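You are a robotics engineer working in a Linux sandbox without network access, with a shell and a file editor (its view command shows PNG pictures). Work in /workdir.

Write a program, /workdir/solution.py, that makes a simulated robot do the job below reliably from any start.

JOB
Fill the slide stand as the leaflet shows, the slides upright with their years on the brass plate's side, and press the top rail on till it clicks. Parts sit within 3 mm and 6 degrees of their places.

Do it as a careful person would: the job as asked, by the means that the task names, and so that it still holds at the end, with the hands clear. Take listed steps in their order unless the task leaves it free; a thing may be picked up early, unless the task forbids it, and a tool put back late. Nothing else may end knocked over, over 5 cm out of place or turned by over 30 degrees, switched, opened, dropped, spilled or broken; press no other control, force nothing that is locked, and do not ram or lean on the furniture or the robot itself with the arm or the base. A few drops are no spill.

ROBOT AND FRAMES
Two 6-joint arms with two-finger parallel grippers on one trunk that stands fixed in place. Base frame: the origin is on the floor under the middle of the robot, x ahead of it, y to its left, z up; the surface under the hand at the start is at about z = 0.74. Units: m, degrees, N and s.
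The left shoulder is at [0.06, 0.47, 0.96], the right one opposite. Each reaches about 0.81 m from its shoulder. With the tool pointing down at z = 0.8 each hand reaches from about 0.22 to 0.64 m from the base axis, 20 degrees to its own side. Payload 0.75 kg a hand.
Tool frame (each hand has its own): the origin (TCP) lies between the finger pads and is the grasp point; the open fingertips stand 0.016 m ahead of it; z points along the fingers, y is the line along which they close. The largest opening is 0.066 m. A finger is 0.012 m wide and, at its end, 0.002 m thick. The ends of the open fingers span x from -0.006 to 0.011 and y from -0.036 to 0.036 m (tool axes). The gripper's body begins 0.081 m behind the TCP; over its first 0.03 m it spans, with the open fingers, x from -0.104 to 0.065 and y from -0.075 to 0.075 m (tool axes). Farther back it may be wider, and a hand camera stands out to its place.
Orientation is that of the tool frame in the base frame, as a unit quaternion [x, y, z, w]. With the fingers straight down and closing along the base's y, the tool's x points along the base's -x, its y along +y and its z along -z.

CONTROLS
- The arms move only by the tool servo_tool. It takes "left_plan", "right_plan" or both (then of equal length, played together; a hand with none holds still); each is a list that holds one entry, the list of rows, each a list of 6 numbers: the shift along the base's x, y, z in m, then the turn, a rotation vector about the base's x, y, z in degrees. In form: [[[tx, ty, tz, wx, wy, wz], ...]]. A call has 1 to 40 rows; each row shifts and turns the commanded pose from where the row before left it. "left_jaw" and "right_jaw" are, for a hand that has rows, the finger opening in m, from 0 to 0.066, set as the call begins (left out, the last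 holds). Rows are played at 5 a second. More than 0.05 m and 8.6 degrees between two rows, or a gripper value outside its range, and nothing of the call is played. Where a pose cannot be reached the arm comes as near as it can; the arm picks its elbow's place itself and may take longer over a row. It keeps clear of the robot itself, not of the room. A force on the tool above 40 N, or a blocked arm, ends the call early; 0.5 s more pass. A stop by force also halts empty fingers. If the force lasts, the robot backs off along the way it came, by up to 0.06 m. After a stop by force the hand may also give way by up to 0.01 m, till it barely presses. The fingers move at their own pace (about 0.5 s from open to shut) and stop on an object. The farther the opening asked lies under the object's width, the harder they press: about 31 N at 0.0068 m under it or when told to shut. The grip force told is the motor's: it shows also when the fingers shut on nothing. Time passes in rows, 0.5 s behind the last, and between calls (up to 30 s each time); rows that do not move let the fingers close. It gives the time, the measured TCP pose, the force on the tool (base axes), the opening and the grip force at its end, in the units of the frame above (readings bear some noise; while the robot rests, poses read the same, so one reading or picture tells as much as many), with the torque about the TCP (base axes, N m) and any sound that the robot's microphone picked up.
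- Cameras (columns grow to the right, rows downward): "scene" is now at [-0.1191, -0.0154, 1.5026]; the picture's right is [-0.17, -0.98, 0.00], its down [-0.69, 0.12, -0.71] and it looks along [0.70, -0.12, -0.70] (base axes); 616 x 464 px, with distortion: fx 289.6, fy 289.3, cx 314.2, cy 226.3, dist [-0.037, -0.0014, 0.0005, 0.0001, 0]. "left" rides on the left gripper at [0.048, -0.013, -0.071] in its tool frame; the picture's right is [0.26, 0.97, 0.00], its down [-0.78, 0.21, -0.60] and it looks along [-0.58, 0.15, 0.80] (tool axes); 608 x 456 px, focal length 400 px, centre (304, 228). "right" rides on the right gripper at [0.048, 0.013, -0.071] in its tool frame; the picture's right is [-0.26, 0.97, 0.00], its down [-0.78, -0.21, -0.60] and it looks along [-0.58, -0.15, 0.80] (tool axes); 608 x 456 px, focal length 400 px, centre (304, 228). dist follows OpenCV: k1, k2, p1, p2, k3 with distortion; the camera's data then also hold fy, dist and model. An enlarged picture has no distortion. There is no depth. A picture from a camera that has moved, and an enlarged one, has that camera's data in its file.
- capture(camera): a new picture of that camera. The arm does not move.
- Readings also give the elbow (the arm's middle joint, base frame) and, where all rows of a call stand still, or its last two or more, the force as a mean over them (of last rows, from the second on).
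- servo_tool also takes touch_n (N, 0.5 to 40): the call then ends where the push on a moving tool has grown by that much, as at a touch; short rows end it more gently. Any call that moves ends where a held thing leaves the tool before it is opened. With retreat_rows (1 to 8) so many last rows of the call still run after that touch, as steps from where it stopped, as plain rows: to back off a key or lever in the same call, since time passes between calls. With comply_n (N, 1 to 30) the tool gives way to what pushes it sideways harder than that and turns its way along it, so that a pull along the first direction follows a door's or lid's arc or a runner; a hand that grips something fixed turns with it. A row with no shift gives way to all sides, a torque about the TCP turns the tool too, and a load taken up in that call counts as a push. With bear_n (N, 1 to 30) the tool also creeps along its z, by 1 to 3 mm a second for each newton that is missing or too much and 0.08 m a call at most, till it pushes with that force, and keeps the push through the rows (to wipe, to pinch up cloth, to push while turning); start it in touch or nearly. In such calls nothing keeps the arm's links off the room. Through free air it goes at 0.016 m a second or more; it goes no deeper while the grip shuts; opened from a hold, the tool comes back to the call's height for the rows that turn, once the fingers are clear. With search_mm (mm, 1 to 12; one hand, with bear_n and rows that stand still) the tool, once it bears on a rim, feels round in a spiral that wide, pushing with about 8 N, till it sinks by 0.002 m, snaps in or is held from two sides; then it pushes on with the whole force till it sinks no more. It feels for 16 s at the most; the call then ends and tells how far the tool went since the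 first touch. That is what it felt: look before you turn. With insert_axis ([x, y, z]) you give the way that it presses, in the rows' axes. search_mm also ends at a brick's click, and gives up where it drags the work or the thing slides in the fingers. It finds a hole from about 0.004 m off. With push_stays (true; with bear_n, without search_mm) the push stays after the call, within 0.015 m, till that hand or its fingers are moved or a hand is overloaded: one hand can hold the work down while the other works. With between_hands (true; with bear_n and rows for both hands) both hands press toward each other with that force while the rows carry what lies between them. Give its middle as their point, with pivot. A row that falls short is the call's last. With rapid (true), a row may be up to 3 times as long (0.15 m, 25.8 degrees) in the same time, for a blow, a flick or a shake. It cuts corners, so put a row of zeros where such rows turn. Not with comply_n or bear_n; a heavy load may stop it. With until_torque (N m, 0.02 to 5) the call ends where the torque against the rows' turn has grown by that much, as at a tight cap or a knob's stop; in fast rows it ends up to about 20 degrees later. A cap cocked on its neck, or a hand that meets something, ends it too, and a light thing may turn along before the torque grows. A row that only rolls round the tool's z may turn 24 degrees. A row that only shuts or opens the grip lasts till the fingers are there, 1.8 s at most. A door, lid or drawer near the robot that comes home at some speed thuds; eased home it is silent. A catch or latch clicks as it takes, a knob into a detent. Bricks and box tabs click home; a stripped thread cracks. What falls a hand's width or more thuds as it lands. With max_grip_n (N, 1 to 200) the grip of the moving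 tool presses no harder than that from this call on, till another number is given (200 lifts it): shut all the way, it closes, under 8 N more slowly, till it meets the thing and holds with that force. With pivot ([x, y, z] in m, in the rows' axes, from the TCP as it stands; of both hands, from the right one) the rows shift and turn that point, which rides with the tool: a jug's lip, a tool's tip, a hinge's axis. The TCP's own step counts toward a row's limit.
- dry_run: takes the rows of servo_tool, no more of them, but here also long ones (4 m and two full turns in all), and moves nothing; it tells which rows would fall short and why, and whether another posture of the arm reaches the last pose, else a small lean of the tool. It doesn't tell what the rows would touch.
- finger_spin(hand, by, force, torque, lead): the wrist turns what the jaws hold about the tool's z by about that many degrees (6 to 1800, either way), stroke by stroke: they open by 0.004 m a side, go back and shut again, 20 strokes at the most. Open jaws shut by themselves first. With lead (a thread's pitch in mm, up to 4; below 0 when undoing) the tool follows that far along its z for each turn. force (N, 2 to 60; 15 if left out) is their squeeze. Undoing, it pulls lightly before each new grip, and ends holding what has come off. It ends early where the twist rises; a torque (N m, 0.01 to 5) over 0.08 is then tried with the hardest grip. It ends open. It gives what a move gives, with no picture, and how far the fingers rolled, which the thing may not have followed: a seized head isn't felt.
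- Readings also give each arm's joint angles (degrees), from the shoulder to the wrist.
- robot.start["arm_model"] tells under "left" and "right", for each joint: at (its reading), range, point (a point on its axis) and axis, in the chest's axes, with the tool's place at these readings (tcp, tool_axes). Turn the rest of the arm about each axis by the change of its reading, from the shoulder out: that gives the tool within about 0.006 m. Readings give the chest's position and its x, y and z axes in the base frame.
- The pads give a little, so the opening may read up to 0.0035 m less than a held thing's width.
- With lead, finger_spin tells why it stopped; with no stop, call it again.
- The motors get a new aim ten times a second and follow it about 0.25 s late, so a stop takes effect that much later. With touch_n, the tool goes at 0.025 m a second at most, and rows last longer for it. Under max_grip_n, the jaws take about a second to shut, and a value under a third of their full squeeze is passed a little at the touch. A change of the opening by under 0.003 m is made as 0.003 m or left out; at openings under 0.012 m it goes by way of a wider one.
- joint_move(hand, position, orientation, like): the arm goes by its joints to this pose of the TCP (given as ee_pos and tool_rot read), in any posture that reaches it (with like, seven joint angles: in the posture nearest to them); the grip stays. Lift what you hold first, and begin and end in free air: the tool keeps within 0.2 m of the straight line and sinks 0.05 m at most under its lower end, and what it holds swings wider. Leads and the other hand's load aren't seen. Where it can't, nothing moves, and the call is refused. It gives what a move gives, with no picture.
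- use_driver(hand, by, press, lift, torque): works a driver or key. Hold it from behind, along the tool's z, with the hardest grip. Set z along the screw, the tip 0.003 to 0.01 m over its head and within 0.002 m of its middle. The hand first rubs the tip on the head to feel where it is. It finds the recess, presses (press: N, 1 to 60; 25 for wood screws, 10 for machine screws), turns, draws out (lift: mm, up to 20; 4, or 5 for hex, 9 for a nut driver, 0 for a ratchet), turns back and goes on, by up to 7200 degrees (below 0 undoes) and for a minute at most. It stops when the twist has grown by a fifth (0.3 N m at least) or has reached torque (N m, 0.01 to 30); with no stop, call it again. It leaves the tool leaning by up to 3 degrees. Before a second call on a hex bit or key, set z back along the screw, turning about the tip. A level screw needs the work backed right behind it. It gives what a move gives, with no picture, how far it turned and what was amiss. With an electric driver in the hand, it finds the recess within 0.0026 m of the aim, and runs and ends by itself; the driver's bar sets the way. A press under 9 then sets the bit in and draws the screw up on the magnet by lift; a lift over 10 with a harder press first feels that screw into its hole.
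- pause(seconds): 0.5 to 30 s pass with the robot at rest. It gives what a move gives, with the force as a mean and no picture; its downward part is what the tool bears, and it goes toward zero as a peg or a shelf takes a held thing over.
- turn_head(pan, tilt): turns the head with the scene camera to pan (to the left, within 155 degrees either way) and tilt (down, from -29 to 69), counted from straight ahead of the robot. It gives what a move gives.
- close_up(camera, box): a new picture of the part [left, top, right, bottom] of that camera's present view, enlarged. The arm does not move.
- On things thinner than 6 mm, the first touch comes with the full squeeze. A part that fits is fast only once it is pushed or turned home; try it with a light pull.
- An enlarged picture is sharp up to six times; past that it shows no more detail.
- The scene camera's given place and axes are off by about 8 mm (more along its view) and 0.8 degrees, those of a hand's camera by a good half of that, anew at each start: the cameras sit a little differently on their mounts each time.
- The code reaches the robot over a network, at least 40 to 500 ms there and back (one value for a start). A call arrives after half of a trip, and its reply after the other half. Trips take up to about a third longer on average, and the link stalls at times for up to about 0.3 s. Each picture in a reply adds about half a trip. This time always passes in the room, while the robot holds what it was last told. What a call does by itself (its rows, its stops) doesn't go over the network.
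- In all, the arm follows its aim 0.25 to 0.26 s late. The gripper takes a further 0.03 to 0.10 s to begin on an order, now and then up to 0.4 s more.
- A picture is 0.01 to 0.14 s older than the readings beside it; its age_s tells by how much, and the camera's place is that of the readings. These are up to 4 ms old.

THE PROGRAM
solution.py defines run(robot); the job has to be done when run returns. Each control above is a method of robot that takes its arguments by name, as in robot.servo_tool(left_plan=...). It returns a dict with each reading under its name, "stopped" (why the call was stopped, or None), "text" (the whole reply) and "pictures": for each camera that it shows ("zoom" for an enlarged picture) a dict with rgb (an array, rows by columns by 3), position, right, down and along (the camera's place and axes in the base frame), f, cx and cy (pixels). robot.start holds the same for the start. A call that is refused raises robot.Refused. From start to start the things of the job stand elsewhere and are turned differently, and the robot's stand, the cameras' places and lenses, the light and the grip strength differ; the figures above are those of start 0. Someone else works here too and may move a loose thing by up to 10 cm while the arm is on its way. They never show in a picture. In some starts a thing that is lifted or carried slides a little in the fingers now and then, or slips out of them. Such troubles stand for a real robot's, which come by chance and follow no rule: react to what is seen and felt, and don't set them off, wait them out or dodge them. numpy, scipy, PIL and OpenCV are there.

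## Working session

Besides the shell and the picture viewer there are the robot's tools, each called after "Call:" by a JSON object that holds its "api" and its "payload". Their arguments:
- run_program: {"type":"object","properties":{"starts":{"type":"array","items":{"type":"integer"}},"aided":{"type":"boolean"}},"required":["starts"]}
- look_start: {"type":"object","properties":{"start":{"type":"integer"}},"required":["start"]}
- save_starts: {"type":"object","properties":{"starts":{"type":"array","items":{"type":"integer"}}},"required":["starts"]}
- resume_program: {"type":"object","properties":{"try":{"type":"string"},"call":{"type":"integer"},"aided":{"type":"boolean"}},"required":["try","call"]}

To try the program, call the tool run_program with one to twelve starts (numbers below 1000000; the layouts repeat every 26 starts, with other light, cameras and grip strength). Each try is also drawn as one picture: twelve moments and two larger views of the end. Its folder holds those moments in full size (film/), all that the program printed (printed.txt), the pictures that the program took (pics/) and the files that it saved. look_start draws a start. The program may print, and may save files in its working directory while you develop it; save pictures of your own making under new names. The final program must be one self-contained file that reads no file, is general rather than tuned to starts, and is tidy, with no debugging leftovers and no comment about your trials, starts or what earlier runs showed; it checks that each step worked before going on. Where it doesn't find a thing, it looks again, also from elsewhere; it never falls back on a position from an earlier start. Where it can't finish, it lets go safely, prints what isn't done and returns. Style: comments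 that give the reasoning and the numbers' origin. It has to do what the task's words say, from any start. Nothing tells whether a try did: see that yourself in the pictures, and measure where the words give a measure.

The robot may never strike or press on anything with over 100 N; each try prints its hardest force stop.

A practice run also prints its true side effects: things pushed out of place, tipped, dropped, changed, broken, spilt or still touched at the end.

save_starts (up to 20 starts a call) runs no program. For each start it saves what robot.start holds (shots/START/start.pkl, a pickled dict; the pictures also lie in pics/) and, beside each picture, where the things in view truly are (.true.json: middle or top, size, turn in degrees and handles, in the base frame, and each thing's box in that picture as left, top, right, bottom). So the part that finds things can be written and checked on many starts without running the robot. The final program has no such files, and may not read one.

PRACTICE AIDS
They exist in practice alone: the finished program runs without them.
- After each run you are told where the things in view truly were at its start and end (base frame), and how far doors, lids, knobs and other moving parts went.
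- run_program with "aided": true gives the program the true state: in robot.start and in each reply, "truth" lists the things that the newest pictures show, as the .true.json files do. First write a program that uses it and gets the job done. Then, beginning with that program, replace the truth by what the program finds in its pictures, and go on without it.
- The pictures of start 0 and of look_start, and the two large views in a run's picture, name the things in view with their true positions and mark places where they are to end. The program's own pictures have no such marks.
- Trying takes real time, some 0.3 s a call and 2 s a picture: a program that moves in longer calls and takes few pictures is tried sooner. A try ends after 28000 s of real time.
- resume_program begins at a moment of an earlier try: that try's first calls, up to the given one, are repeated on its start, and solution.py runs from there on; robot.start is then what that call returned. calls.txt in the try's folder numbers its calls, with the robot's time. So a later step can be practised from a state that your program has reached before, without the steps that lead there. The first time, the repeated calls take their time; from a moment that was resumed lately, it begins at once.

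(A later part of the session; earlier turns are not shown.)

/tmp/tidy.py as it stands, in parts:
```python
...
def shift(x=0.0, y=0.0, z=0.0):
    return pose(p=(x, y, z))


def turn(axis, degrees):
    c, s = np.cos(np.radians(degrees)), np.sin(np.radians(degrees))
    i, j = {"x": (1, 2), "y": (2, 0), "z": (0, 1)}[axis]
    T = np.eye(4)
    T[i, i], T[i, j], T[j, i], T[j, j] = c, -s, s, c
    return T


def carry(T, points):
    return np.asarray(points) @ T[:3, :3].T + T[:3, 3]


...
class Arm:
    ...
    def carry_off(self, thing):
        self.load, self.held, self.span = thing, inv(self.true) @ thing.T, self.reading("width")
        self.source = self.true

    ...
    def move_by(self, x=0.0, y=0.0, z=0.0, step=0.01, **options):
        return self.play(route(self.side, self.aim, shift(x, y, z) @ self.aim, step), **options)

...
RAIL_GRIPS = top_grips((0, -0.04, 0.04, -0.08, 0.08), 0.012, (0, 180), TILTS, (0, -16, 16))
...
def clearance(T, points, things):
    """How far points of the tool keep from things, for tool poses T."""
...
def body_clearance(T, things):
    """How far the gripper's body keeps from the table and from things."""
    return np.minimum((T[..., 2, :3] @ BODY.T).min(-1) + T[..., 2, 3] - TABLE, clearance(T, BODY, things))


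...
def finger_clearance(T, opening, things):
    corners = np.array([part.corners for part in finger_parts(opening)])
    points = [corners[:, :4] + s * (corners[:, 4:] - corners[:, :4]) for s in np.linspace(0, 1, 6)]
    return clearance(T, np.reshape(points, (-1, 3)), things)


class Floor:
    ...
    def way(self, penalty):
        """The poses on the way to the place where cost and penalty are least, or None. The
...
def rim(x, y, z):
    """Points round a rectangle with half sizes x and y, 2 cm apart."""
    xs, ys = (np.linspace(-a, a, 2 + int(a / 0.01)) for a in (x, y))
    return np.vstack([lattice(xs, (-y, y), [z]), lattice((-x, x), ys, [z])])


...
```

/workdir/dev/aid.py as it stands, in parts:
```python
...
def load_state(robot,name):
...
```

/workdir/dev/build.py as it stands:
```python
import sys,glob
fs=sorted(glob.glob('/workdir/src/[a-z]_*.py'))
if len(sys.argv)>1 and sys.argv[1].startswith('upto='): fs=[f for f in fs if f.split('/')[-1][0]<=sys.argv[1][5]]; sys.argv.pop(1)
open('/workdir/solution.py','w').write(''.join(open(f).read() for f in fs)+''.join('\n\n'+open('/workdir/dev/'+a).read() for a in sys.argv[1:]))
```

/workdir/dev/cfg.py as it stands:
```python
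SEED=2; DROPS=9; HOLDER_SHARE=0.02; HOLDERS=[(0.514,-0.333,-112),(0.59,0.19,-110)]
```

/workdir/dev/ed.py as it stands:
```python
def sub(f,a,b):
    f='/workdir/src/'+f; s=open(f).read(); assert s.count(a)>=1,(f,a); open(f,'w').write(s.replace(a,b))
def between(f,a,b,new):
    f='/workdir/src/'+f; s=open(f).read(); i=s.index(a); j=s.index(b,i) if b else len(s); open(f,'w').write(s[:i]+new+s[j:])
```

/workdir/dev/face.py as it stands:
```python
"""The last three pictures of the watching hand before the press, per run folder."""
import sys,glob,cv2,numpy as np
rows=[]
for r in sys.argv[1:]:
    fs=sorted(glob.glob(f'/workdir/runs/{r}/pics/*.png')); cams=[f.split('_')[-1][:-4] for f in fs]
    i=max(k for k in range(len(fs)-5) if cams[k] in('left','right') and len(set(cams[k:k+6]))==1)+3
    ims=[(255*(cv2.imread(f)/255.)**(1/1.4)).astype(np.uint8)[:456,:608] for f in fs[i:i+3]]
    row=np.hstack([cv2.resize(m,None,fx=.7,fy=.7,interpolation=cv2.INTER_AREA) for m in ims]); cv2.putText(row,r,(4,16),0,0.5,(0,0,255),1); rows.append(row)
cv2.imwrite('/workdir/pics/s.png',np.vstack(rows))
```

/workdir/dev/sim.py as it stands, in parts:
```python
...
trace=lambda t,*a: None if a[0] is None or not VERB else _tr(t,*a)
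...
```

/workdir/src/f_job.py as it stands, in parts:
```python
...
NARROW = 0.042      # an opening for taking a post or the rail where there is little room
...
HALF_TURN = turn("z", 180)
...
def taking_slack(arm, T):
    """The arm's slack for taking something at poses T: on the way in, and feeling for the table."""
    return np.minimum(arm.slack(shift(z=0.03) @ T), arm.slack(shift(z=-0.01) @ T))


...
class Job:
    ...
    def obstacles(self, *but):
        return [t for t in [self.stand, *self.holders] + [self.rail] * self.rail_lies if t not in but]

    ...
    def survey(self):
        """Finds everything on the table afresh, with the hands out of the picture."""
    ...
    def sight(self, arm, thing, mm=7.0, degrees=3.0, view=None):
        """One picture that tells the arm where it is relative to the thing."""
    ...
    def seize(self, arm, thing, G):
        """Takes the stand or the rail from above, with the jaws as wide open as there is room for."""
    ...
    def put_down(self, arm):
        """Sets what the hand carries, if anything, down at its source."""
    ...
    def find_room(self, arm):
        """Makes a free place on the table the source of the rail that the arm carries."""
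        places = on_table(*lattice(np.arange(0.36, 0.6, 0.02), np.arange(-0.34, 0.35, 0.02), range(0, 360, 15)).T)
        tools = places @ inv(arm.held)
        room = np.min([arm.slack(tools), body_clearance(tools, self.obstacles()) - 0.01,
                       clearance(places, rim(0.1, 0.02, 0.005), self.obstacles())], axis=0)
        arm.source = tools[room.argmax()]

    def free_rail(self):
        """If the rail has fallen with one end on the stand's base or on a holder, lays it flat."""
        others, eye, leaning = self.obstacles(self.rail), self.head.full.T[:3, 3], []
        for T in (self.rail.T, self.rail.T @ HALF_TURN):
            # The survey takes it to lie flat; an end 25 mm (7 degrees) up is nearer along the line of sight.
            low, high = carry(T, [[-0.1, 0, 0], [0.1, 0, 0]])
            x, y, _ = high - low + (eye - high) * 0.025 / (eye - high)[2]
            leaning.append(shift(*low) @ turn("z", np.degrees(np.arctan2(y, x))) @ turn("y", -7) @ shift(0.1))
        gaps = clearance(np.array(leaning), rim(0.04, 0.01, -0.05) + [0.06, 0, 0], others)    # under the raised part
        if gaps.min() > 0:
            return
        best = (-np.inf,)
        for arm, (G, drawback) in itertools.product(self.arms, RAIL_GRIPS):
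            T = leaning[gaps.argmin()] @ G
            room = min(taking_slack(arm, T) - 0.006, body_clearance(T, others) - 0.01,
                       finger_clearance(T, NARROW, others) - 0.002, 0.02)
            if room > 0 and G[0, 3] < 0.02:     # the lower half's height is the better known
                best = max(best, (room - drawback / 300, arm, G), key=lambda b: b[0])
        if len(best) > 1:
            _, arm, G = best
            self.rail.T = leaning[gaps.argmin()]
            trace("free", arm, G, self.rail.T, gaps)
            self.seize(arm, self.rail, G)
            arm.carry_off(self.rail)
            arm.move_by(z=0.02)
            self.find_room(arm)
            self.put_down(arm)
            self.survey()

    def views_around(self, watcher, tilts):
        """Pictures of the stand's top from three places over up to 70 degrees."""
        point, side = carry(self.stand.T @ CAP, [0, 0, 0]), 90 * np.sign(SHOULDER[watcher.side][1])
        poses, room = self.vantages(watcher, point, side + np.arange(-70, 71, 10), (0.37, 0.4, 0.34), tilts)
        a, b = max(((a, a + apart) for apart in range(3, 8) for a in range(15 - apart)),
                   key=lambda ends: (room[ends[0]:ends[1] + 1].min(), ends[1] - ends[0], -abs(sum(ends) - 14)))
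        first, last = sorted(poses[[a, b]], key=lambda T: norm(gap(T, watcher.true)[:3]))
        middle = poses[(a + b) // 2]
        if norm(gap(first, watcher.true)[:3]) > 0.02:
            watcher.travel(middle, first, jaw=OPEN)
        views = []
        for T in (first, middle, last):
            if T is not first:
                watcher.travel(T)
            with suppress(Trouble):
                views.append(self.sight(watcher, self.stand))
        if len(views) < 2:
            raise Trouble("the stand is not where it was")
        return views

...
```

```bash
cd /workdir; grep -B6 -A2 "fell short" runs/047_start252/log.txt | cut -c1-140; grep -A3 "^--- 16[01] " runs/047_start252/texts.txt | cut -c1-420; ls runs/041_start142/*.pkl runs/041_start216/*.pkl | sed 's/.*start//' | tr '\n' ' '; grep surveyed runs/041_start216/log.txt | cut -c1-150 | head -4
```

```text
144 surveyed stand [ 0.377 -0.079] 164 holder [ 0.522 -0.335] -112 holder [0.601 0.192] -110 rail [ 0.387 -0.175] 2 | truth stand [ 0.368 -0
144 shove rail right x -0.048 z-axis [ 0.5  -0.   -0.87] y-axis [-0. -1.  0.] 3/3 [ 0.3871 -0.175 ] 2 -> [ 0.3871 -0.205 ] 2
146 ov34 locate rail 0.75/55 [-0.   1.   0.8 -0.   0.2 -0. ]
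148 ov35 locate rail 0.70/74 [-0.3 -0.4 -5.6  0.2  0.6  0.5]
155 felt 5.354
158 dragged [ 0.389 -0.204] 1
161 Setback: the right arm fell short of its aim.
166 ov36 survey stand 0.64/452 [-1.6 -1.3 -1.4  0.1 -0.1 -0.2]
167 ov37 survey holder 0.95/173 [ 1.  -0.9 -0.4  0.3 -0.   2.2]
--- 160 servo_tool {'right_plan': 3, 'right_jaw': 0.045}
time_s: 1251.6
left_ee_pos: [0.2689, 0.444, 1.058]
left_tool_rot: [0.054, 0.998, 0.037, 0.017]
--
--- 161 servo_tool {'right_plan': 5}
time_s: 1253.2
left_ee_pos: [0.2689, 0.444, 1.058]
left_tool_rot: [0.054, 0.998, 0.037, 0.017]
142/state_101.pkl 142/state_119.pkl 142/state_138.pkl 142/state_192.pkl 142/state_208.pkl 142/state_45.pkl 142/state_64.pkl 142/state_82.pkl 216/state_117.pkl 216/state_136.pkl 216/state_156.pkl 216/state_186.pkl 216/state_204.pkl 216/state_253.pkl 216/state_269.pkl 216/state_99.pkl  11 surveyed stand [0.591 0.038] 88 holder [ 0.54 -0.27] -112 holder [0.547 0.282] -84 rail [ 0.377 -0.024] 130 | truth stand [0.575 0.033] 87 rail [ 
 36 surveyed stand [0.591 0.038] 88 holder [ 0.54  -0.269] -112 holder [0.547 0.282] -84 rail [ 0.348 -0.098] 138 | truth stand [0.575 0.033] 87 rail 
 53 surveyed stand [0.536 0.042] 63 holder [ 0.54  -0.269] -112 holder [0.547 0.282] -84 rail [ 0.348 -0.098] 139 | truth stand [0.521 0.037] 62 rail 
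 69 surveyed stand [0.402 0.105] 4 holder [ 0.54  -0.269] -112 holder [0.547 0.282] -84 rail [ 0.348 -0.098] 138 | truth stand [0.387 0.1  ] 3 rail [ 
```

```bash
cd /workdir; awk '/^--- 161 /,/^--- 162 /' runs/047_start252/texts.txt | grep -i "reach\|right_ee\|right_joint\|right_tool" | cut -c1-500; awk '/^--- 160 /,/^--- 161 /' runs/047_start252/texts.txt | grep -i "reach\|right_ee\|right_joint" | cut -c1-300; cd dev; cat > e19.py <<'E'
def filled_job(robot,holders):
    return load_state(robot,STATE)
E
echo "SEED=3; DROPS=10; HOLDER_SHARE=0.4; HOLDERS=None; STATE='/workdir/runs/041_start216/state_204.pkl'" > cfg.py; cd ..; python3 dev/build.py aid.py e19.py cfg.py e18.py
```

```text
right_ee_pos: [0.3384, -0.2204, 0.7711]
right_tool_rot: [0.968, -0.052, 0.246, -0.003]
right_joint angles: [54.2, 23.2, 0.0, 129.0, -66.1, 25.8, -59.5]
right hand out of reach, approached as far as the arm can: row 3 (row 3: the arm would meet the robot's body; short by 0.013 m and 0.0 degrees)
right_ee_pos: [0.3388, -0.2169, 0.7608]
right_joint angles: [54.0, 25.2, 0.0, 128.5, -69.2, 24.4, -56.5]
```

Call:
{"api": "resume_program", "payload": {"try": "041_start216", "call": 204, "aided": true}}

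```text
start 216: the program ran to its end; ended at 1434 s after 538 calls; force stops 0; side effects: sv rail was dropped, not set down; picture: runs/048_start216/film.png
truly, at the start (base frame, m): slide stand middle [0.575, 0.033, 0.806], turned 87.0 degrees; red framed slide middle [0.476, -0.296, 0.773], turned -112.0 degrees; yellow framed slide middle [0.569, 0.28, 0.773], turned -84.0 degrees; blue framed slide middle [0.496, 0.311, 0.773], turned -84.0 degrees; green framed slide middle [0.555, -0.287, 0.773], turned -112.0 degrees; white framed slide middle [0.505, -0.226, 0.773], turned -112.0 degrees; purple framed slide middle [0.503, 0.235, 0.773], turned -84.0 degrees; top rail middle [0.363, -0.028, 0.749], turned -51.0 degrees; slide holder middle [0.534, 0.277, 0.749], turned -84.0 degrees; slide holder middle [0.523, -0.274, 0.749], turned -112.0 degrees
truly, at the end (base frame, m): slide stand middle [0.394, 0.026, 0.806], turned 5.0 degrees; red framed slide middle [0.336, 0.022, 0.787], turned 5.0 degrees; yellow framed slide middle [0.395, 0.026, 0.787], turned 5.0 degrees; blue framed slide middle [0.452, 0.031, 0.787], turned 5.0 degrees; green framed slide middle [0.335, 0.021, 0.837], turned 5.0 degrees; white framed slide middle [0.394, 0.026, 0.837], turned 5.0 degrees; purple framed slide middle [0.452, 0.032, 0.837], turned 5.0 degrees; top rail middle [0.434, -0.105, 0.75], turned 39.0 degrees; slide holder middle [0.523, -0.274, 0.749], turned -112.0 degrees; slide holder middle [0.54, 0.271, 0.749], turned -85.0 degrees
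   SOUND 221 heard: thud
truth dropped [0.535 0.39  0.749] 4 gap 0.22
   STOP 246 stopped in row 8 (left hand): the held thing left the tool; the commanded pose is now the measured one
246 Setback: the rail slipped out of the fingers.
truth dropped [0.384 0.208 0.762] 39 gap -0.01
truth free left 0.006 [ 0.0016 -0.005 ]
truth dropped [0.353 0.201 0.762] 51 gap -0.021
386 Setback: the rail is nowhere to be seen.
truth free left -0.043 [ 0.0513 -0.0204]
truth dropped [0.485 0.376 0.763] -52 gap 0.127
truth free left -0.037 [ 0.0405 -0.0452]
   SOUND 501 heard: thud
truth dropped [0.452 0.163 0.749] -175 gap -0.004
524 Setback: the rail cannot be slid to where it is needed.
   SOUND 545 heard: thud
truth dropped [0.451 0.346 0.75 ] -108 gap 0.163
559 Setback: the hand meets something above the table.
574 Setback: the hand meets something above the table.
   SOUND 600 heard: thud
truth dropped [ 0.396 -0.073  0.75 ] 6 gap 0.044
   SOUND 649 heard: thud
truth dropped [ 0.399 -0.086  0.762] 54 gap -0.016
truth free right -0.077 [-0.0252  0.0709]
   SOUND 706 heard: thud
truth dropped [ 0.494 -0.099  0.749] 155 gap 0.03
truth dropped [ 0.434 -0.105  0.75 ] 39 gap 0.026
DONE
```

```bash
cd /workdir; awk '/SOUND 545/,/SOUND 600/' runs/048_start216/log.txt | grep -v "survey stand\|survey holder" | cut -c1-220
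```

```text
   SOUND 545 heard: thud
truth dropped [0.451 0.346 0.75 ] -108 gap 0.163
552 ov99 survey rail 0.84/80 [ 7.  -4.  -4.2 -0.3 -0.2  0.5]
552 surveyed stand [0.408 0.03 ] 5 holder [ 0.54  -0.269] -112 holder [0.546 0.282] -84 rail [0.463 0.352] 73 | truth stand [0.394 0.026] 5 rail [0.451 0.346] -108
554 ov100 locate rail 0.85/47 [-2.8  7.7 -0.4  0.  -2.6  1.9]
556 ov101 locate rail 0.97/59 [-6.4 -1.9 -4.7 -0.1  1.8 -1.1]
559 felt 17.626
559 Setback: the hand meets something above the table.
567 ov105 survey rail 0.88/80 [11.5 -6.1 -3.3 -0.3 -0.1  0.4]
567 surveyed stand [0.408 0.03 ] 5 holder [ 0.54  -0.269] -112 holder [0.55 0.28] -85 rail [0.463 0.352] 72 | truth stand [0.394 0.026] 5 rail [0.451 0.346] -108
569 ov106 locate rail 0.96/46 [-5.4 -1.  -3.1 -0.1  0.2 -0.3]
571 ov107 locate rail 0.98/59 [-0.2  1.1 -1.8 -0.   0.3  0.1]
574 felt 17.875
574 Setback: the hand meets something above the table.
582 ov111 survey rail 0.90/80 [ 8.1 -7.7 -4.  -0.4 -0.1  0.5]
582 surveyed stand [0.408 0.03 ] 5 holder [ 0.54  -0.269] -112 holder [0.553 0.277] -85 rail [0.463 0.352] 73 | truth stand [0.394 0.026] 5 rail [0.451 0.346] -108
584 ov112 locate rail 0.70/47 [ 8.4 14.5 -0.4 -0.  -3.4 -4.8]
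586 ov113 locate rail 0.60/58 [-2.9  1.4  0.5 -0.  -0.7 -0.6]
595 felt -5.108
   SOUND 600 heard: thud
```

```bash
cd /workdir/dev; cat > p.py <<'E'
from ed import *
between('f_job.py','    def free_rail(self):','    def views_around(self','''    def free_rail(self):
        """If the rail has fallen with one end on the stand's base or on a holder, lays it flat."""
        others, eye, leaning = self.obstacles(self.rail), self.head.full.T[:3, 3], []
        for T in (self.rail.T, self.rail.T @ HALF_TURN):
            # The survey takes it to lie flat; an end 25 mm (7 degrees) up is nearer along the line of sight.
            low, high = carry(T, [[-0.1, 0, 0], [0.1, 0, 0]])
            x, y, _ = high - low + (eye - high) * 0.025 / (eye - high)[2]
            leaning.append(shift(*low) @ turn("z", np.degrees(np.arctan2(y, x))) @ turn("y", -7) @ shift(0.1))
        gaps = clearance(np.array(leaning), rim(0.04, 0.01, -0.05) + [0.06, 0, 0], others)    # under the raised part
        rail, ways = leaning[gaps.argmin()], []
        for arm, (G, drawback) in itertools.product(self.arms, RAIL_GRIPS if gaps.min() < 0 else []):
            room = min(taking_slack(arm, rail @ G) - 0.006, body_clearance(rail @ G, others) - 0.01,
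                       finger_clearance(rail @ G, NARROW, others) - 0.002, 0.02)
            if room > 0 and G[0, 3] < 0.02:     # the lower half's height is the better known
                ways.append((room - drawback / 300, arm, G))
        if ways:
            _, arm, G = max(ways, key=lambda way: way[0])
            self.rail.T = rail
            trace("free", arm, G, self.rail.T, gaps)
            self.seize(arm, self.rail, G)
            arm.carry_off(self.rail)
            arm.move_by(z=0.02)
            self.find_room(arm)
            self.put_down(arm)
            self.survey()

''')
E
python3 p.py; python3 sim.py | tail -n +2; python3 tidy.py; cp ../solution.py solution_049.py; diff solution_042.py solution_049.py; cd ..; python3 dev/face.py 044_start255 044_start259
```

```text
unused total in likely_places
1937 lines; over 120: []
1174c1174
<     def search(self, models, found):
---
>     def search(self, models, found, lenience):
1186c1186,1187
<                     if fit.good(0.8 if self.arm else 0.66, 45) if model[0].name == "rail" else fit.good(0.6, 80):
---
>                     share, points = (0.8 if self.arm else 0.66, 45) if model[0].name == "rail" else (0.6, 80)
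>                     if fit.good(max(share - lenience, 0.5), points):
1240a1242
>         self.lenience = 0       # by how much less of a thing's outline may fit in the next search
1297c1299
<             lookout.search(models, found)
---
>             lookout.search(models, found, self.lenience)
1298a1301
>                 self.lenience = 0
1300a1304
>         self.lenience += 0.08       # a thing that lies aslant, say, fits its model less well
1713a1718,1719
>         if self.rail.parts is FALLEN_RAIL:
>             self.free_rail()
1759,1762c1765
<         places = on_table(*lattice(np.arange(0.36, 0.6, 0.02), np.arange(-0.34, 0.35, 0.02), range(0, 360, 15)).T)
<         room = np.min([taker.slack(places @ taking), body_clearance(places @ taking, self.obstacles()) - 0.01,
<                        clearance(places, rim(0.1, 0.02, 0.005), self.obstacles())], axis=0)
<         taker.source = places[room.argmax()] @ taking
---
>         self.find_room(taker)
1764a1768,1800
> 
>     def find_room(self, arm):
>         """Makes a free place on the table the source of the rail that the arm carries."""
>         places = on_table(*lattice(np.arange(0.36, 0.6, 0.02), np.arange(-0.34, 0.35, 0.02), range(0, 360, 15)).T)
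>         tools = places @ inv(arm.held)
>         room = np.min([arm.slack(tools), body_clearance(tools, self.obstacles()) - 0.01,
>                        clearance(places, rim(0.1, 0.02, 0.005), self.obstacles())], axis=0)
>         arm.source = tools[room.argmax()]
> 
>     def free_rail(self):
>         """If the rail has fallen with one end on the stand's base or on a holder, lays it flat."""
>         others, eye, leaning = self.obstacles(self.rail), self.head.full.T[:3, 3], []
>         for T in (self.rail.T, self.rail.T @ HALF_TURN):
>             # The survey takes it to lie flat; an end 25 mm (7 degrees) up is nearer along the line of sight.
>             low, high = carry(T, [[-0.1, 0, 0], [0.1, 0, 0]])
>             x, y, _ = high - low + (eye - high) * 0.025 / (eye - high)[2]
>             leaning.append(shift(*low) @ turn("z", np.degrees(np.arctan2(y, x))) @ turn("y", -7) @ shift(0.1))
>         gaps = clearance(np.array(leaning), rim(0.04, 0.01, -0.05) + [0.06, 0, 0], others)    # under the raised part
>         rail, ways = leaning[gaps.argmin()], []
>         for arm, (G, drawback) in itertools.product(self.arms, RAIL_GRIPS if gaps.min() < 0 else []):
>             room = min(taking_slack(arm, rail @ G) - 0.006, body_clearance(rail @ G, others) - 0.01,
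>                        finger_clearance(rail @ G, NARROW, others) - 0.002, 0.02)
>             if room > 0 and G[0, 3] < 0.02:     # the lower half's height is the better known
>                 ways.append((room - drawback / 300, arm, G))
>         if ways:
>             _, arm, G = max(ways, key=lambda way: way[0])
>             self.rail.T = rail
>             self.seize(arm, self.rail, G)
>             arm.carry_off(self.rail)
>             arm.move_by(z=0.02)
>             self.find_room(arm)
>             self.put_down(arm)
>             self.survey()
```

View /workdir/pics/s.png

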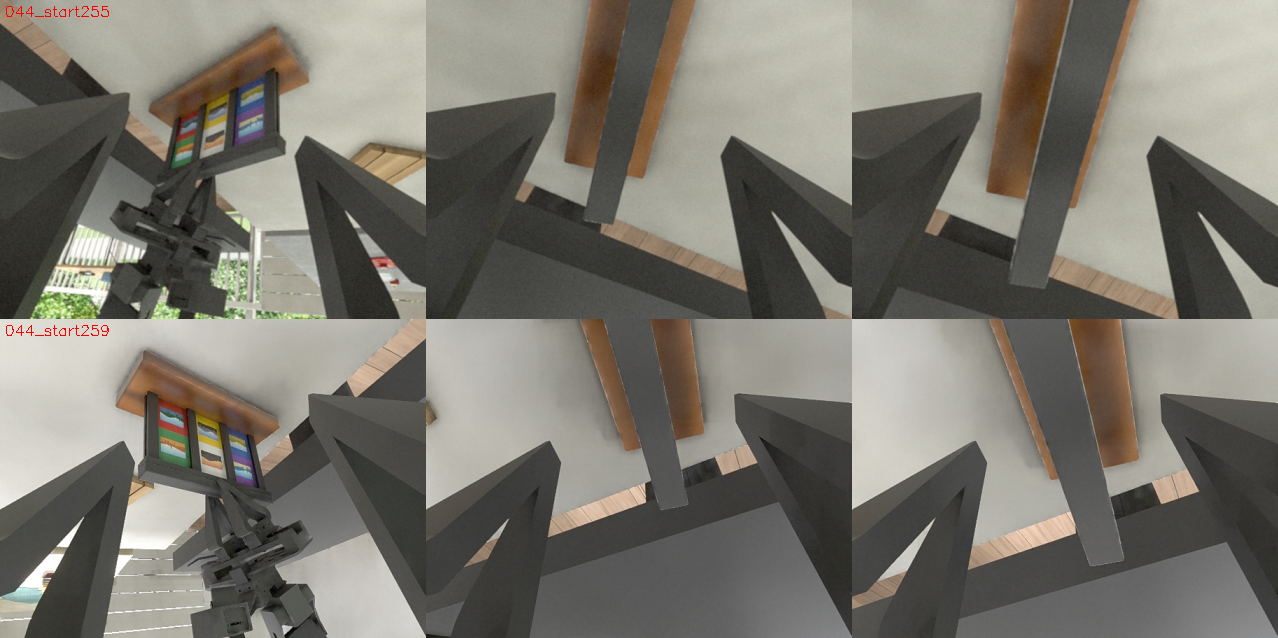

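Call:
{"api": "run_program", "payload": {"starts": [261,262,263,264,265,266,267,268,269,270,271,272]}}

```text
start 261: the program ran to its end; ended at 462 s after 240 calls; force stops 0; side effects: none; picture: runs/049_start261/film.png
truly, at the start (base frame, m): slide stand middle [0.542, -0.006, 0.806], turned 40.0 degrees; red framed slide middle [0.502, -0.353, 0.773], turned -102.0 degrees; yellow framed slide middle [0.557, 0.221, 0.773], turned -118.0 degrees; blue framed slide middle [0.513, 0.287, 0.773], turned -118.0 degrees; green framed slide middle [0.579, -0.33, 0.773], turned -102.0 degrees; white framed slide middle [0.518, -0.278, 0.773], turned -102.0 degrees; purple framed slide middle [0.478, 0.22, 0.773], turned -118.0 degrees; top rail middle [0.357, 0.14, 0.749], turned -105.0 degrees; slide holder middle [0.544, -0.323, 0.749], turned -102.0 degrees; slide holder middle [0.526, 0.237, 0.749], turned -118.0 degrees; slide leaflet middle [0.783, -0.127, 0.873], turned -92.0 degrees
truly, at the end (base frame, m): slide stand middle [0.548, -0.002, 0.806], turned 37.0 degrees; red framed slide middle [0.5, -0.038, 0.787], turned 37.0 degrees; yellow framed slide middle [0.547, -0.002, 0.787], turned 37.0 degrees; blue framed slide middle [0.595, 0.033, 0.787], turned 37.0 degrees; green framed slide middle [0.501, -0.037, 0.837], turned 36.0 degrees; white framed slide middle [0.548, -0.002, 0.837], turned 37.0 degrees; purple framed slide middle [0.596, 0.033, 0.837], turned 37.0 degrees; top rail middle [0.548, -0.002, 0.875], turned -143.0 degrees; slide holder middle [0.545, -0.323, 0.749], turned -102.0 degrees; slide holder middle [0.523, 0.239, 0.749], turned -118.0 degrees
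The stand is filled and the rail has clicked on.

start 262: the program ran to its end; ended at 445 s after 248 calls; force stops 0; side effects: none; picture: runs/049_start262/film.png
truly, at the start (base frame, m): slide stand middle [0.428, 0.104, 0.806], turned -118.0 degrees; red framed slide middle [0.413, -0.228, 0.773], turned -102.0 degrees; yellow framed slide middle [0.456, 0.337, 0.773], turned -122.0 degrees; blue framed slide middle [0.416, 0.407, 0.773], turned -122.0 degrees; green framed slide middle [0.49, -0.206, 0.773], turned -102.0 degrees; white framed slide middle [0.43, -0.154, 0.773], turned -102.0 degrees; purple framed slide middle [0.376, 0.342, 0.773], turned -122.0 degrees; top rail middle [0.58, 0.005, 0.749], turned -76.0 degrees; slide holder middle [0.426, 0.356, 0.749], turned -122.0 degrees; slide holder middle [0.456, -0.199, 0.749], turned -102.0 degrees
truly, at the end (base frame, m): slide stand middle [0.419, 0.101, 0.806], turned -119.0 degrees; red framed slide middle [0.447, 0.153, 0.787], turned -119.0 degrees; yellow framed slide middle [0.419, 0.102, 0.787], turned -119.0 degrees; blue framed slide middle [0.391, 0.05, 0.787], turned -119.0 degrees; green framed slide middle [0.447, 0.153, 0.837], turned -119.0 degrees; white framed slide middle [0.419, 0.102, 0.837], turned -119.0 degrees; purple framed slide middle [0.39, 0.049, 0.837], turned -119.0 degrees; top rail middle [0.419, 0.101, 0.875], turned -119.0 degrees; slide holder middle [0.423, 0.357, 0.749], turned -122.0 degrees; slide holder middle [0.456, -0.199, 0.749], turned -102.0 degrees
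The stand is filled and the rail has clicked on.

start 263: the program ran to its end; ended at 553 s after 289 calls; force stops 0; side effects: none; picture: runs/049_start263/film.png
truly, at the start (base frame, m): slide stand middle [0.356, -0.142, 0.806], turned 109.0 degrees; red framed slide middle [0.565, -0.216, 0.773], turned -98.0 degrees; yellow framed slide middle [0.556, 0.316, 0.773], turned -71.0 degrees; blue framed slide middle [0.477, 0.329, 0.773], turned -71.0 degrees; green framed slide middle [0.64, -0.188, 0.773], turned -98.0 degrees; white framed slide middle [0.576, -0.141, 0.773], turned -98.0 degrees; purple framed slide middle [0.502, 0.257, 0.773], turned -71.0 degrees; top rail middle [0.374, 0.203, 0.749], turned -97.0 degrees
truly, at the end (base frame, m): slide stand middle [0.354, -0.145, 0.806], turned 110.0 degrees; red framed slide middle [0.375, -0.201, 0.787], turned 110.0 degrees; yellow framed slide middle [0.354, -0.145, 0.787], turned 110.0 degrees; blue framed slide middle [0.334, -0.09, 0.787], turned 110.0 degrees; green framed slide middle [0.374, -0.2, 0.837], turned 110.0 degrees; white framed slide middle [0.355, -0.145, 0.837], turned 110.0 degrees; purple framed slide middle [0.334, -0.09, 0.837], turned 110.0 degrees; top rail middle [0.354, -0.145, 0.875], turned 110.0 degrees; slide holder middle [0.524, 0.305, 0.749], turned -71.0 degrees
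The stand is filled and the rail has clicked on.

start 264: the program ran to its end; ended at 940 s after 445 calls; force stops 0; side effects: none; picture: runs/049_start264/film.png
truly, at the start (base frame, m): slide stand middle [0.553, 0.074, 0.806], turned -93.0 degrees; red framed slide middle [0.541, -0.193, 0.773], turned -90.0 degrees; yellow framed slide middle [0.631, 0.322, 0.773], turned -86.0 degrees; blue framed slide middle [0.558, 0.354, 0.773], turned -86.0 degrees; green framed slide middle [0.611, -0.155, 0.773], turned -90.0 degrees; white framed slide middle [0.541, -0.117, 0.773], turned -90.0 degrees; purple framed slide middle [0.564, 0.278, 0.773], turned -86.0 degrees; top rail middle [0.398, 0.178, 0.749], turned 142.0 degrees; slide holder middle [0.596, 0.319, 0.749], turned -86.0 degrees; slide holder middle [0.576, -0.155, 0.749], turned -90.0 degrees
truly, at the end (base frame, m): slide stand middle [0.553, 0.083, 0.806], turned -90.0 degrees; red framed slide middle [0.553, 0.142, 0.787], turned -90.0 degrees; yellow framed slide middle [0.553, 0.084, 0.787], turned -90.0 degrees; blue framed slide middle [0.552, 0.024, 0.787], turned -91.0 degrees; green framed slide middle [0.552, 0.142, 0.837], turned -90.0 degrees; white framed slide middle [0.552, 0.083, 0.837], turned -90.0 degrees; purple framed slide middle [0.553, 0.024, 0.837], turned -90.0 degrees; top rail middle [0.553, 0.083, 0.875], turned -90.0 degrees
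Setback: the rail slipped out of the fingers.
The stand is filled and the rail has clicked on.

start 265: the program ran to its end; ended at 551 s after 296 calls; force stops 0; side effects: none; picture: runs/049_start265/film.png
truly, at the start (base frame, m): slide stand middle [0.549, -0.02, 0.806], turned 46.0 degrees; red framed slide middle [0.47, -0.307, 0.773], turned -104.0 degrees; yellow framed slide middle [0.614, 0.254, 0.773], turned -58.0 degrees; blue framed slide middle [0.534, 0.249, 0.773], turned -58.0 degrees; green framed slide middle [0.547, -0.287, 0.773], turned -104.0 degrees; white framed slide middle [0.489, -0.233, 0.773], turned -104.0 degrees; purple framed slide middle [0.574, 0.185, 0.773], turned -58.0 degrees; top rail middle [0.383, 0.199, 0.749], turned 103.0 degrees; slide holder middle [0.513, -0.279, 0.749], turned -104.0 degrees
truly, at the end (base frame, m): slide stand middle [0.547, -0.022, 0.806], turned 41.0 degrees; red framed slide middle [0.503, -0.061, 0.787], turned 41.0 degrees; yellow framed slide middle [0.547, -0.022, 0.787], turned 41.0 degrees; blue framed slide middle [0.591, 0.016, 0.787], turned 41.0 degrees; green framed slide middle [0.503, -0.061, 0.837], turned 41.0 degrees; white framed slide middle [0.547, -0.022, 0.837], turned 41.0 degrees; purple framed slide middle [0.591, 0.017, 0.837], turned 41.0 degrees; top rail middle [0.547, -0.022, 0.875], turned -139.0 degrees; slide holder middle [0.514, -0.279, 0.749], turned -104.0 degrees
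Setback: the stand is not where it was.
The stand is filled and the rail has clicked on.

start 266: the program ran to its end; ended at 422 s after 241 calls; force stops 0; side effects: none; picture: runs/049_start266/film.png
truly, at the start (base frame, m): slide stand middle [0.576, 0.092, 0.806], turned -68.0 degrees; red framed slide middle [0.471, -0.197, 0.773], turned -126.0 degrees; yellow framed slide middle [0.564, 0.328, 0.773], turned -115.0 degrees; blue framed slide middle [0.517, 0.392, 0.773], turned -115.0 degrees; green framed slide middle [0.55, -0.208, 0.773], turned -126.0 degrees; white framed slide middle [0.516, -0.135, 0.773], turned -126.0 degrees; purple framed slide middle [0.485, 0.323, 0.773], turned -115.0 degrees; top rail middle [0.314, 0.004, 0.749], turned 84.0 degrees; slide holder middle [0.532, 0.343, 0.749], turned -115.0 degrees; slide holder middle [0.522, -0.187, 0.749], turned -126.0 degrees
truly, at the end (base frame, m): slide stand middle [0.577, 0.103, 0.806], turned -65.0 degrees; red framed slide middle [0.552, 0.156, 0.787], turned -65.0 degrees; yellow framed slide middle [0.577, 0.104, 0.787], turned -64.0 degrees; blue framed slide middle [0.603, 0.049, 0.787], turned -65.0 degrees; green framed slide middle [0.552, 0.157, 0.837], turned -65.0 degrees; white framed slide middle [0.577, 0.103, 0.837], turned -65.0 degrees; purple framed slide middle [0.603, 0.05, 0.837], turned -65.0 degrees; top rail middle [0.577, 0.103, 0.875], turned 115.0 degrees; slide holder middle [0.532, 0.343, 0.749], turned -115.0 degrees
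The stand is filled and the rail has clicked on.

start 267: the program ran to its end; ended at 569 s after 300 calls; force stops 0; side effects: none; picture: runs/049_start267/film.png
truly, at the start (base frame, m): slide stand middle [0.576, 0.053, 0.806], turned -107.0 degrees; red framed slide middle [0.456, -0.248, 0.773], turned -59.0 degrees; yellow framed slide middle [0.575, 0.318, 0.773], turned -112.0 degrees; blue framed slide middle [0.525, 0.38, 0.773], turned -112.0 degrees; green framed slide middle [0.497, -0.18, 0.773], turned -59.0 degrees; white framed slide middle [0.417, -0.183, 0.773], turned -59.0 degrees; purple framed slide middle [0.496, 0.309, 0.773], turned -112.0 degrees; top rail middle [0.391, 0.167, 0.749], turned 114.0 degrees; slide holder middle [0.543, 0.332, 0.749], turned -112.0 degrees; slide holder middle [0.467, -0.198, 0.749], turned -59.0 degrees
truly, at the end (base frame, m): slide stand middle [0.587, 0.065, 0.806], turned -93.0 degrees; red framed slide middle [0.589, 0.124, 0.787], turned -93.0 degrees; yellow framed slide middle [0.587, 0.066, 0.787], turned -93.0 degrees; blue framed slide middle [0.584, 0.006, 0.787], turned -93.0 degrees; green framed slide middle [0.59, 0.125, 0.837], turned -93.0 degrees; white framed slide middle [0.587, 0.065, 0.837], turned -93.0 degrees; purple framed slide middle [0.584, 0.007, 0.837], turned -93.0 degrees; top rail middle [0.587, 0.065, 0.875], turned 87.0 degrees; slide holder middle [0.539, 0.333, 0.749], turned -112.0 degrees; slide holder middle [0.466, -0.198, 0.749], turned -59.0 degrees
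Setback: the stand is not where it was.
The stand is filled and the rail has clicked on.

start 268: the program ran to its end; ended at 546 s after 273 calls; force stops 0; side effects: none; picture: runs/049_start268/film.png
truly, at the start (base frame, m): slide stand middle [0.575, 0.033, 0.806], turned 87.0 degrees; red framed slide middle [0.476, -0.296, 0.773], turned -112.0 degrees; yellow framed slide middle [0.569, 0.28, 0.773], turned -84.0 degrees; blue framed slide middle [0.496, 0.311, 0.773], turned -84.0 degrees; green framed slide middle [0.555, -0.287, 0.773], turned -112.0 degrees; white framed slide middle [0.505, -0.225, 0.773], turned -112.0 degrees; purple framed slide middle [0.503, 0.235, 0.773], turned -84.0 degrees; top rail middle [0.363, -0.028, 0.749], turned -51.0 degrees; slide holder middle [0.534, 0.277, 0.749], turned -84.0 degrees; slide holder middle [0.523, -0.274, 0.749], turned -112.0 degrees
truly, at the end (base frame, m): slide stand middle [0.577, 0.027, 0.806], turned 86.0 degrees; red framed slide middle [0.573, -0.032, 0.787], turned 86.0 degrees; yellow framed slide middle [0.577, 0.027, 0.787], turned 86.0 degrees; blue framed slide middle [0.581, 0.086, 0.787], turned 86.0 degrees; green framed slide middle [0.573, -0.032, 0.837], turned 85.0 degrees; white framed slide middle [0.578, 0.028, 0.837], turned 86.0 degrees; purple framed slide middle [0.581, 0.087, 0.837], turned 86.0 degrees; top rail middle [0.577, 0.027, 0.875], turned -94.0 degrees; slide holder middle [0.533, 0.277, 0.749], turned -84.0 degrees; slide holder middle [0.523, -0.274, 0.749], turned -112.0 degrees
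The stand is filled and the rail has clicked on.

start 269: the program ran to its end; ended at 583 s after 306 calls; force stops 0; side effects: none; picture: runs/049_start269/film.png
truly, at the start (base frame, m): slide stand middle [0.565, -0.099, 0.806], turned 85.0 degrees; red framed slide middle [0.395, -0.276, 0.773], turned -90.0 degrees; yellow framed slide middle [0.562, 0.174, 0.773], turned -88.0 degrees; blue framed slide middle [0.491, 0.209, 0.773], turned -88.0 degrees; green framed slide middle [0.465, -0.238, 0.773], turned -90.0 degrees; white framed slide middle [0.394, -0.2, 0.773], turned -90.0 degrees; purple framed slide middle [0.494, 0.133, 0.773], turned -88.0 degrees; top rail middle [0.398, 0.108, 0.749], turned 90.0 degrees; slide holder middle [0.528, 0.172, 0.749], turned -88.0 degrees; slide holder middle [0.43, -0.238, 0.749], turned -90.0 degrees
truly, at the end (base frame, m): slide stand middle [0.58, -0.077, 0.806], turned 99.0 degrees; red framed slide middle [0.59, -0.135, 0.787], turned 100.0 degrees; yellow framed slide middle [0.58, -0.077, 0.787], turned 100.0 degrees; blue framed slide middle [0.571, -0.019, 0.787], turned 99.0 degrees; green framed slide middle [0.59, -0.135, 0.837], turned 100.0 degrees; white framed slide middle [0.581, -0.078, 0.837], turned 99.0 degrees; purple framed slide middle [0.57, -0.018, 0.837], turned 100.0 degrees; top rail middle [0.58, -0.077, 0.875], turned -81.0 degrees; slide holder middle [0.428, -0.238, 0.749], turned -90.0 degrees
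The stand is filled and the rail has clicked on.

start 270: the program ran to its end; ended at 570 s after 277 calls; force stops 0; side effects: none; picture: runs/049_start270/film.png
truly, at the start (base frame, m): slide stand middle [0.381, -0.19, 0.806], turned 83.0 degrees; red framed slide middle [0.484, -0.312, 0.773], turned -90.0 degrees; yellow framed slide middle [0.557, 0.28, 0.773], turned -53.0 degrees; blue framed slide middle [0.478, 0.268, 0.773], turned -53.0 degrees; green framed slide middle [0.554, -0.274, 0.773], turned -90.0 degrees; white framed slide middle [0.484, -0.236, 0.773], turned -90.0 degrees; purple framed slide middle [0.524, 0.208, 0.773], turned -53.0 degrees; top rail middle [0.63, -0.221, 0.749], turned -75.0 degrees; slide holder middle [0.519, -0.274, 0.749], turned -90.0 degrees; slide holder middle [0.529, 0.259, 0.749], turned -53.0 degrees
truly, at the end (base frame, m): slide stand middle [0.375, -0.196, 0.806], turned 88.0 degrees; red framed slide middle [0.372, -0.254, 0.787], turned 88.0 degrees; yellow framed slide middle [0.375, -0.195, 0.787], turned 88.0 degrees; blue framed slide middle [0.377, -0.137, 0.787], turned 88.0 degrees; green framed slide middle [0.373, -0.254, 0.837], turned 88.0 degrees; white framed slide middle [0.374, -0.196, 0.837], turned 88.0 degrees; purple framed slide middle [0.377, -0.137, 0.837], turned 88.0 degrees; top rail middle [0.375, -0.196, 0.875], turned -92.0 degrees; slide holder middle [0.52, -0.274, 0.749], turned -90.0 degrees; slide holder middle [0.529, 0.259, 0.749], turned -53.0 degrees
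Setback: the stand is not where it was.
The stand is filled and the rail has clicked on.

start 271: the program ran to its end; ended at 503 s after 278 calls; force stops 0; side effects: none; picture: runs/049_start271/film.png
truly, at the start (base frame, m): slide stand middle [0.523, 0.033, 0.806], turned -89.0 degrees; red framed slide middle [0.488, -0.258, 0.773], turned -61.0 degrees; yellow framed slide middle [0.589, 0.281, 0.773], turned -116.0 degrees; blue framed slide middle [0.542, 0.346, 0.773], turned -116.0 degrees; green framed slide middle [0.531, -0.191, 0.773], turned -61.0 degrees; white framed slide middle [0.451, -0.191, 0.773], turned -61.0 degrees; purple framed slide middle [0.509, 0.277, 0.773], turned -116.0 degrees; top rail middle [0.349, 0.089, 0.749], turned 13.0 degrees; slide holder middle [0.557, 0.296, 0.749], turned -116.0 degrees; slide holder middle [0.5, -0.208, 0.749], turned -61.0 degrees
truly, at the end (base frame, m): slide stand middle [0.529, 0.033, 0.806], turned -87.0 degrees; red framed slide middle [0.526, 0.093, 0.787], turned -87.0 degrees; yellow framed slide middle [0.529, 0.033, 0.787], turned -87.0 degrees; blue framed slide middle [0.531, -0.026, 0.787], turned -87.0 degrees; green framed slide middle [0.525, 0.092, 0.837], turned -87.0 degrees; white framed slide middle [0.529, 0.033, 0.837], turned -87.0 degrees; purple framed slide middle [0.531, -0.026, 0.837], turned -87.0 degrees; top rail middle [0.529, 0.033, 0.875], turned -87.0 degrees; slide holder middle [0.556, 0.297, 0.749], turned -116.0 degrees
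The stand is filled and the rail has clicked on.

start 272: the program ran to its end; ended at 437 s after 215 calls; force stops 0; side effects: none; picture: runs/049_start272/film.png
truly, at the start (base frame, m): slide stand middle [0.379, 0.036, 0.806], turned 85.0 degrees; red framed slide middle [0.584, -0.28, 0.773], turned -71.0 degrees; yellow framed slide middle [0.597, 0.213, 0.773], turned -120.0 degrees; blue framed slide middle [0.556, 0.281, 0.773], turned -120.0 degrees; green framed slide middle [0.638, -0.221, 0.773], turned -71.0 degrees; white framed slide middle [0.56, -0.208, 0.773], turned -71.0 degrees; purple framed slide middle [0.518, 0.215, 0.773], turned -120.0 degrees; top rail middle [0.553, -0.026, 0.749], turned 75.0 degrees; slide holder middle [0.605, -0.232, 0.749], turned -71.0 degrees; slide holder middle [0.567, 0.23, 0.749], turned -120.0 degrees
truly, at the end (base frame, m): slide stand middle [0.377, 0.032, 0.806], turned 82.0 degrees; red framed slide middle [0.369, -0.026, 0.787], turned 83.0 degrees; yellow framed slide middle [0.377, 0.033, 0.787], turned 82.0 degrees; blue framed slide middle [0.385, 0.091, 0.787], turned 82.0 degrees; green framed slide middle [0.37, -0.026, 0.837], turned 82.0 degrees; white framed slide middle [0.377, 0.032, 0.837], turned 82.0 degrees; purple framed slide middle [0.385, 0.091, 0.837], turned 82.0 degrees; top rail middle [0.377, 0.032, 0.875], turned 82.0 degrees
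Setback: the rail is not where it was.
The stand is filled and the rail has clicked on.
```

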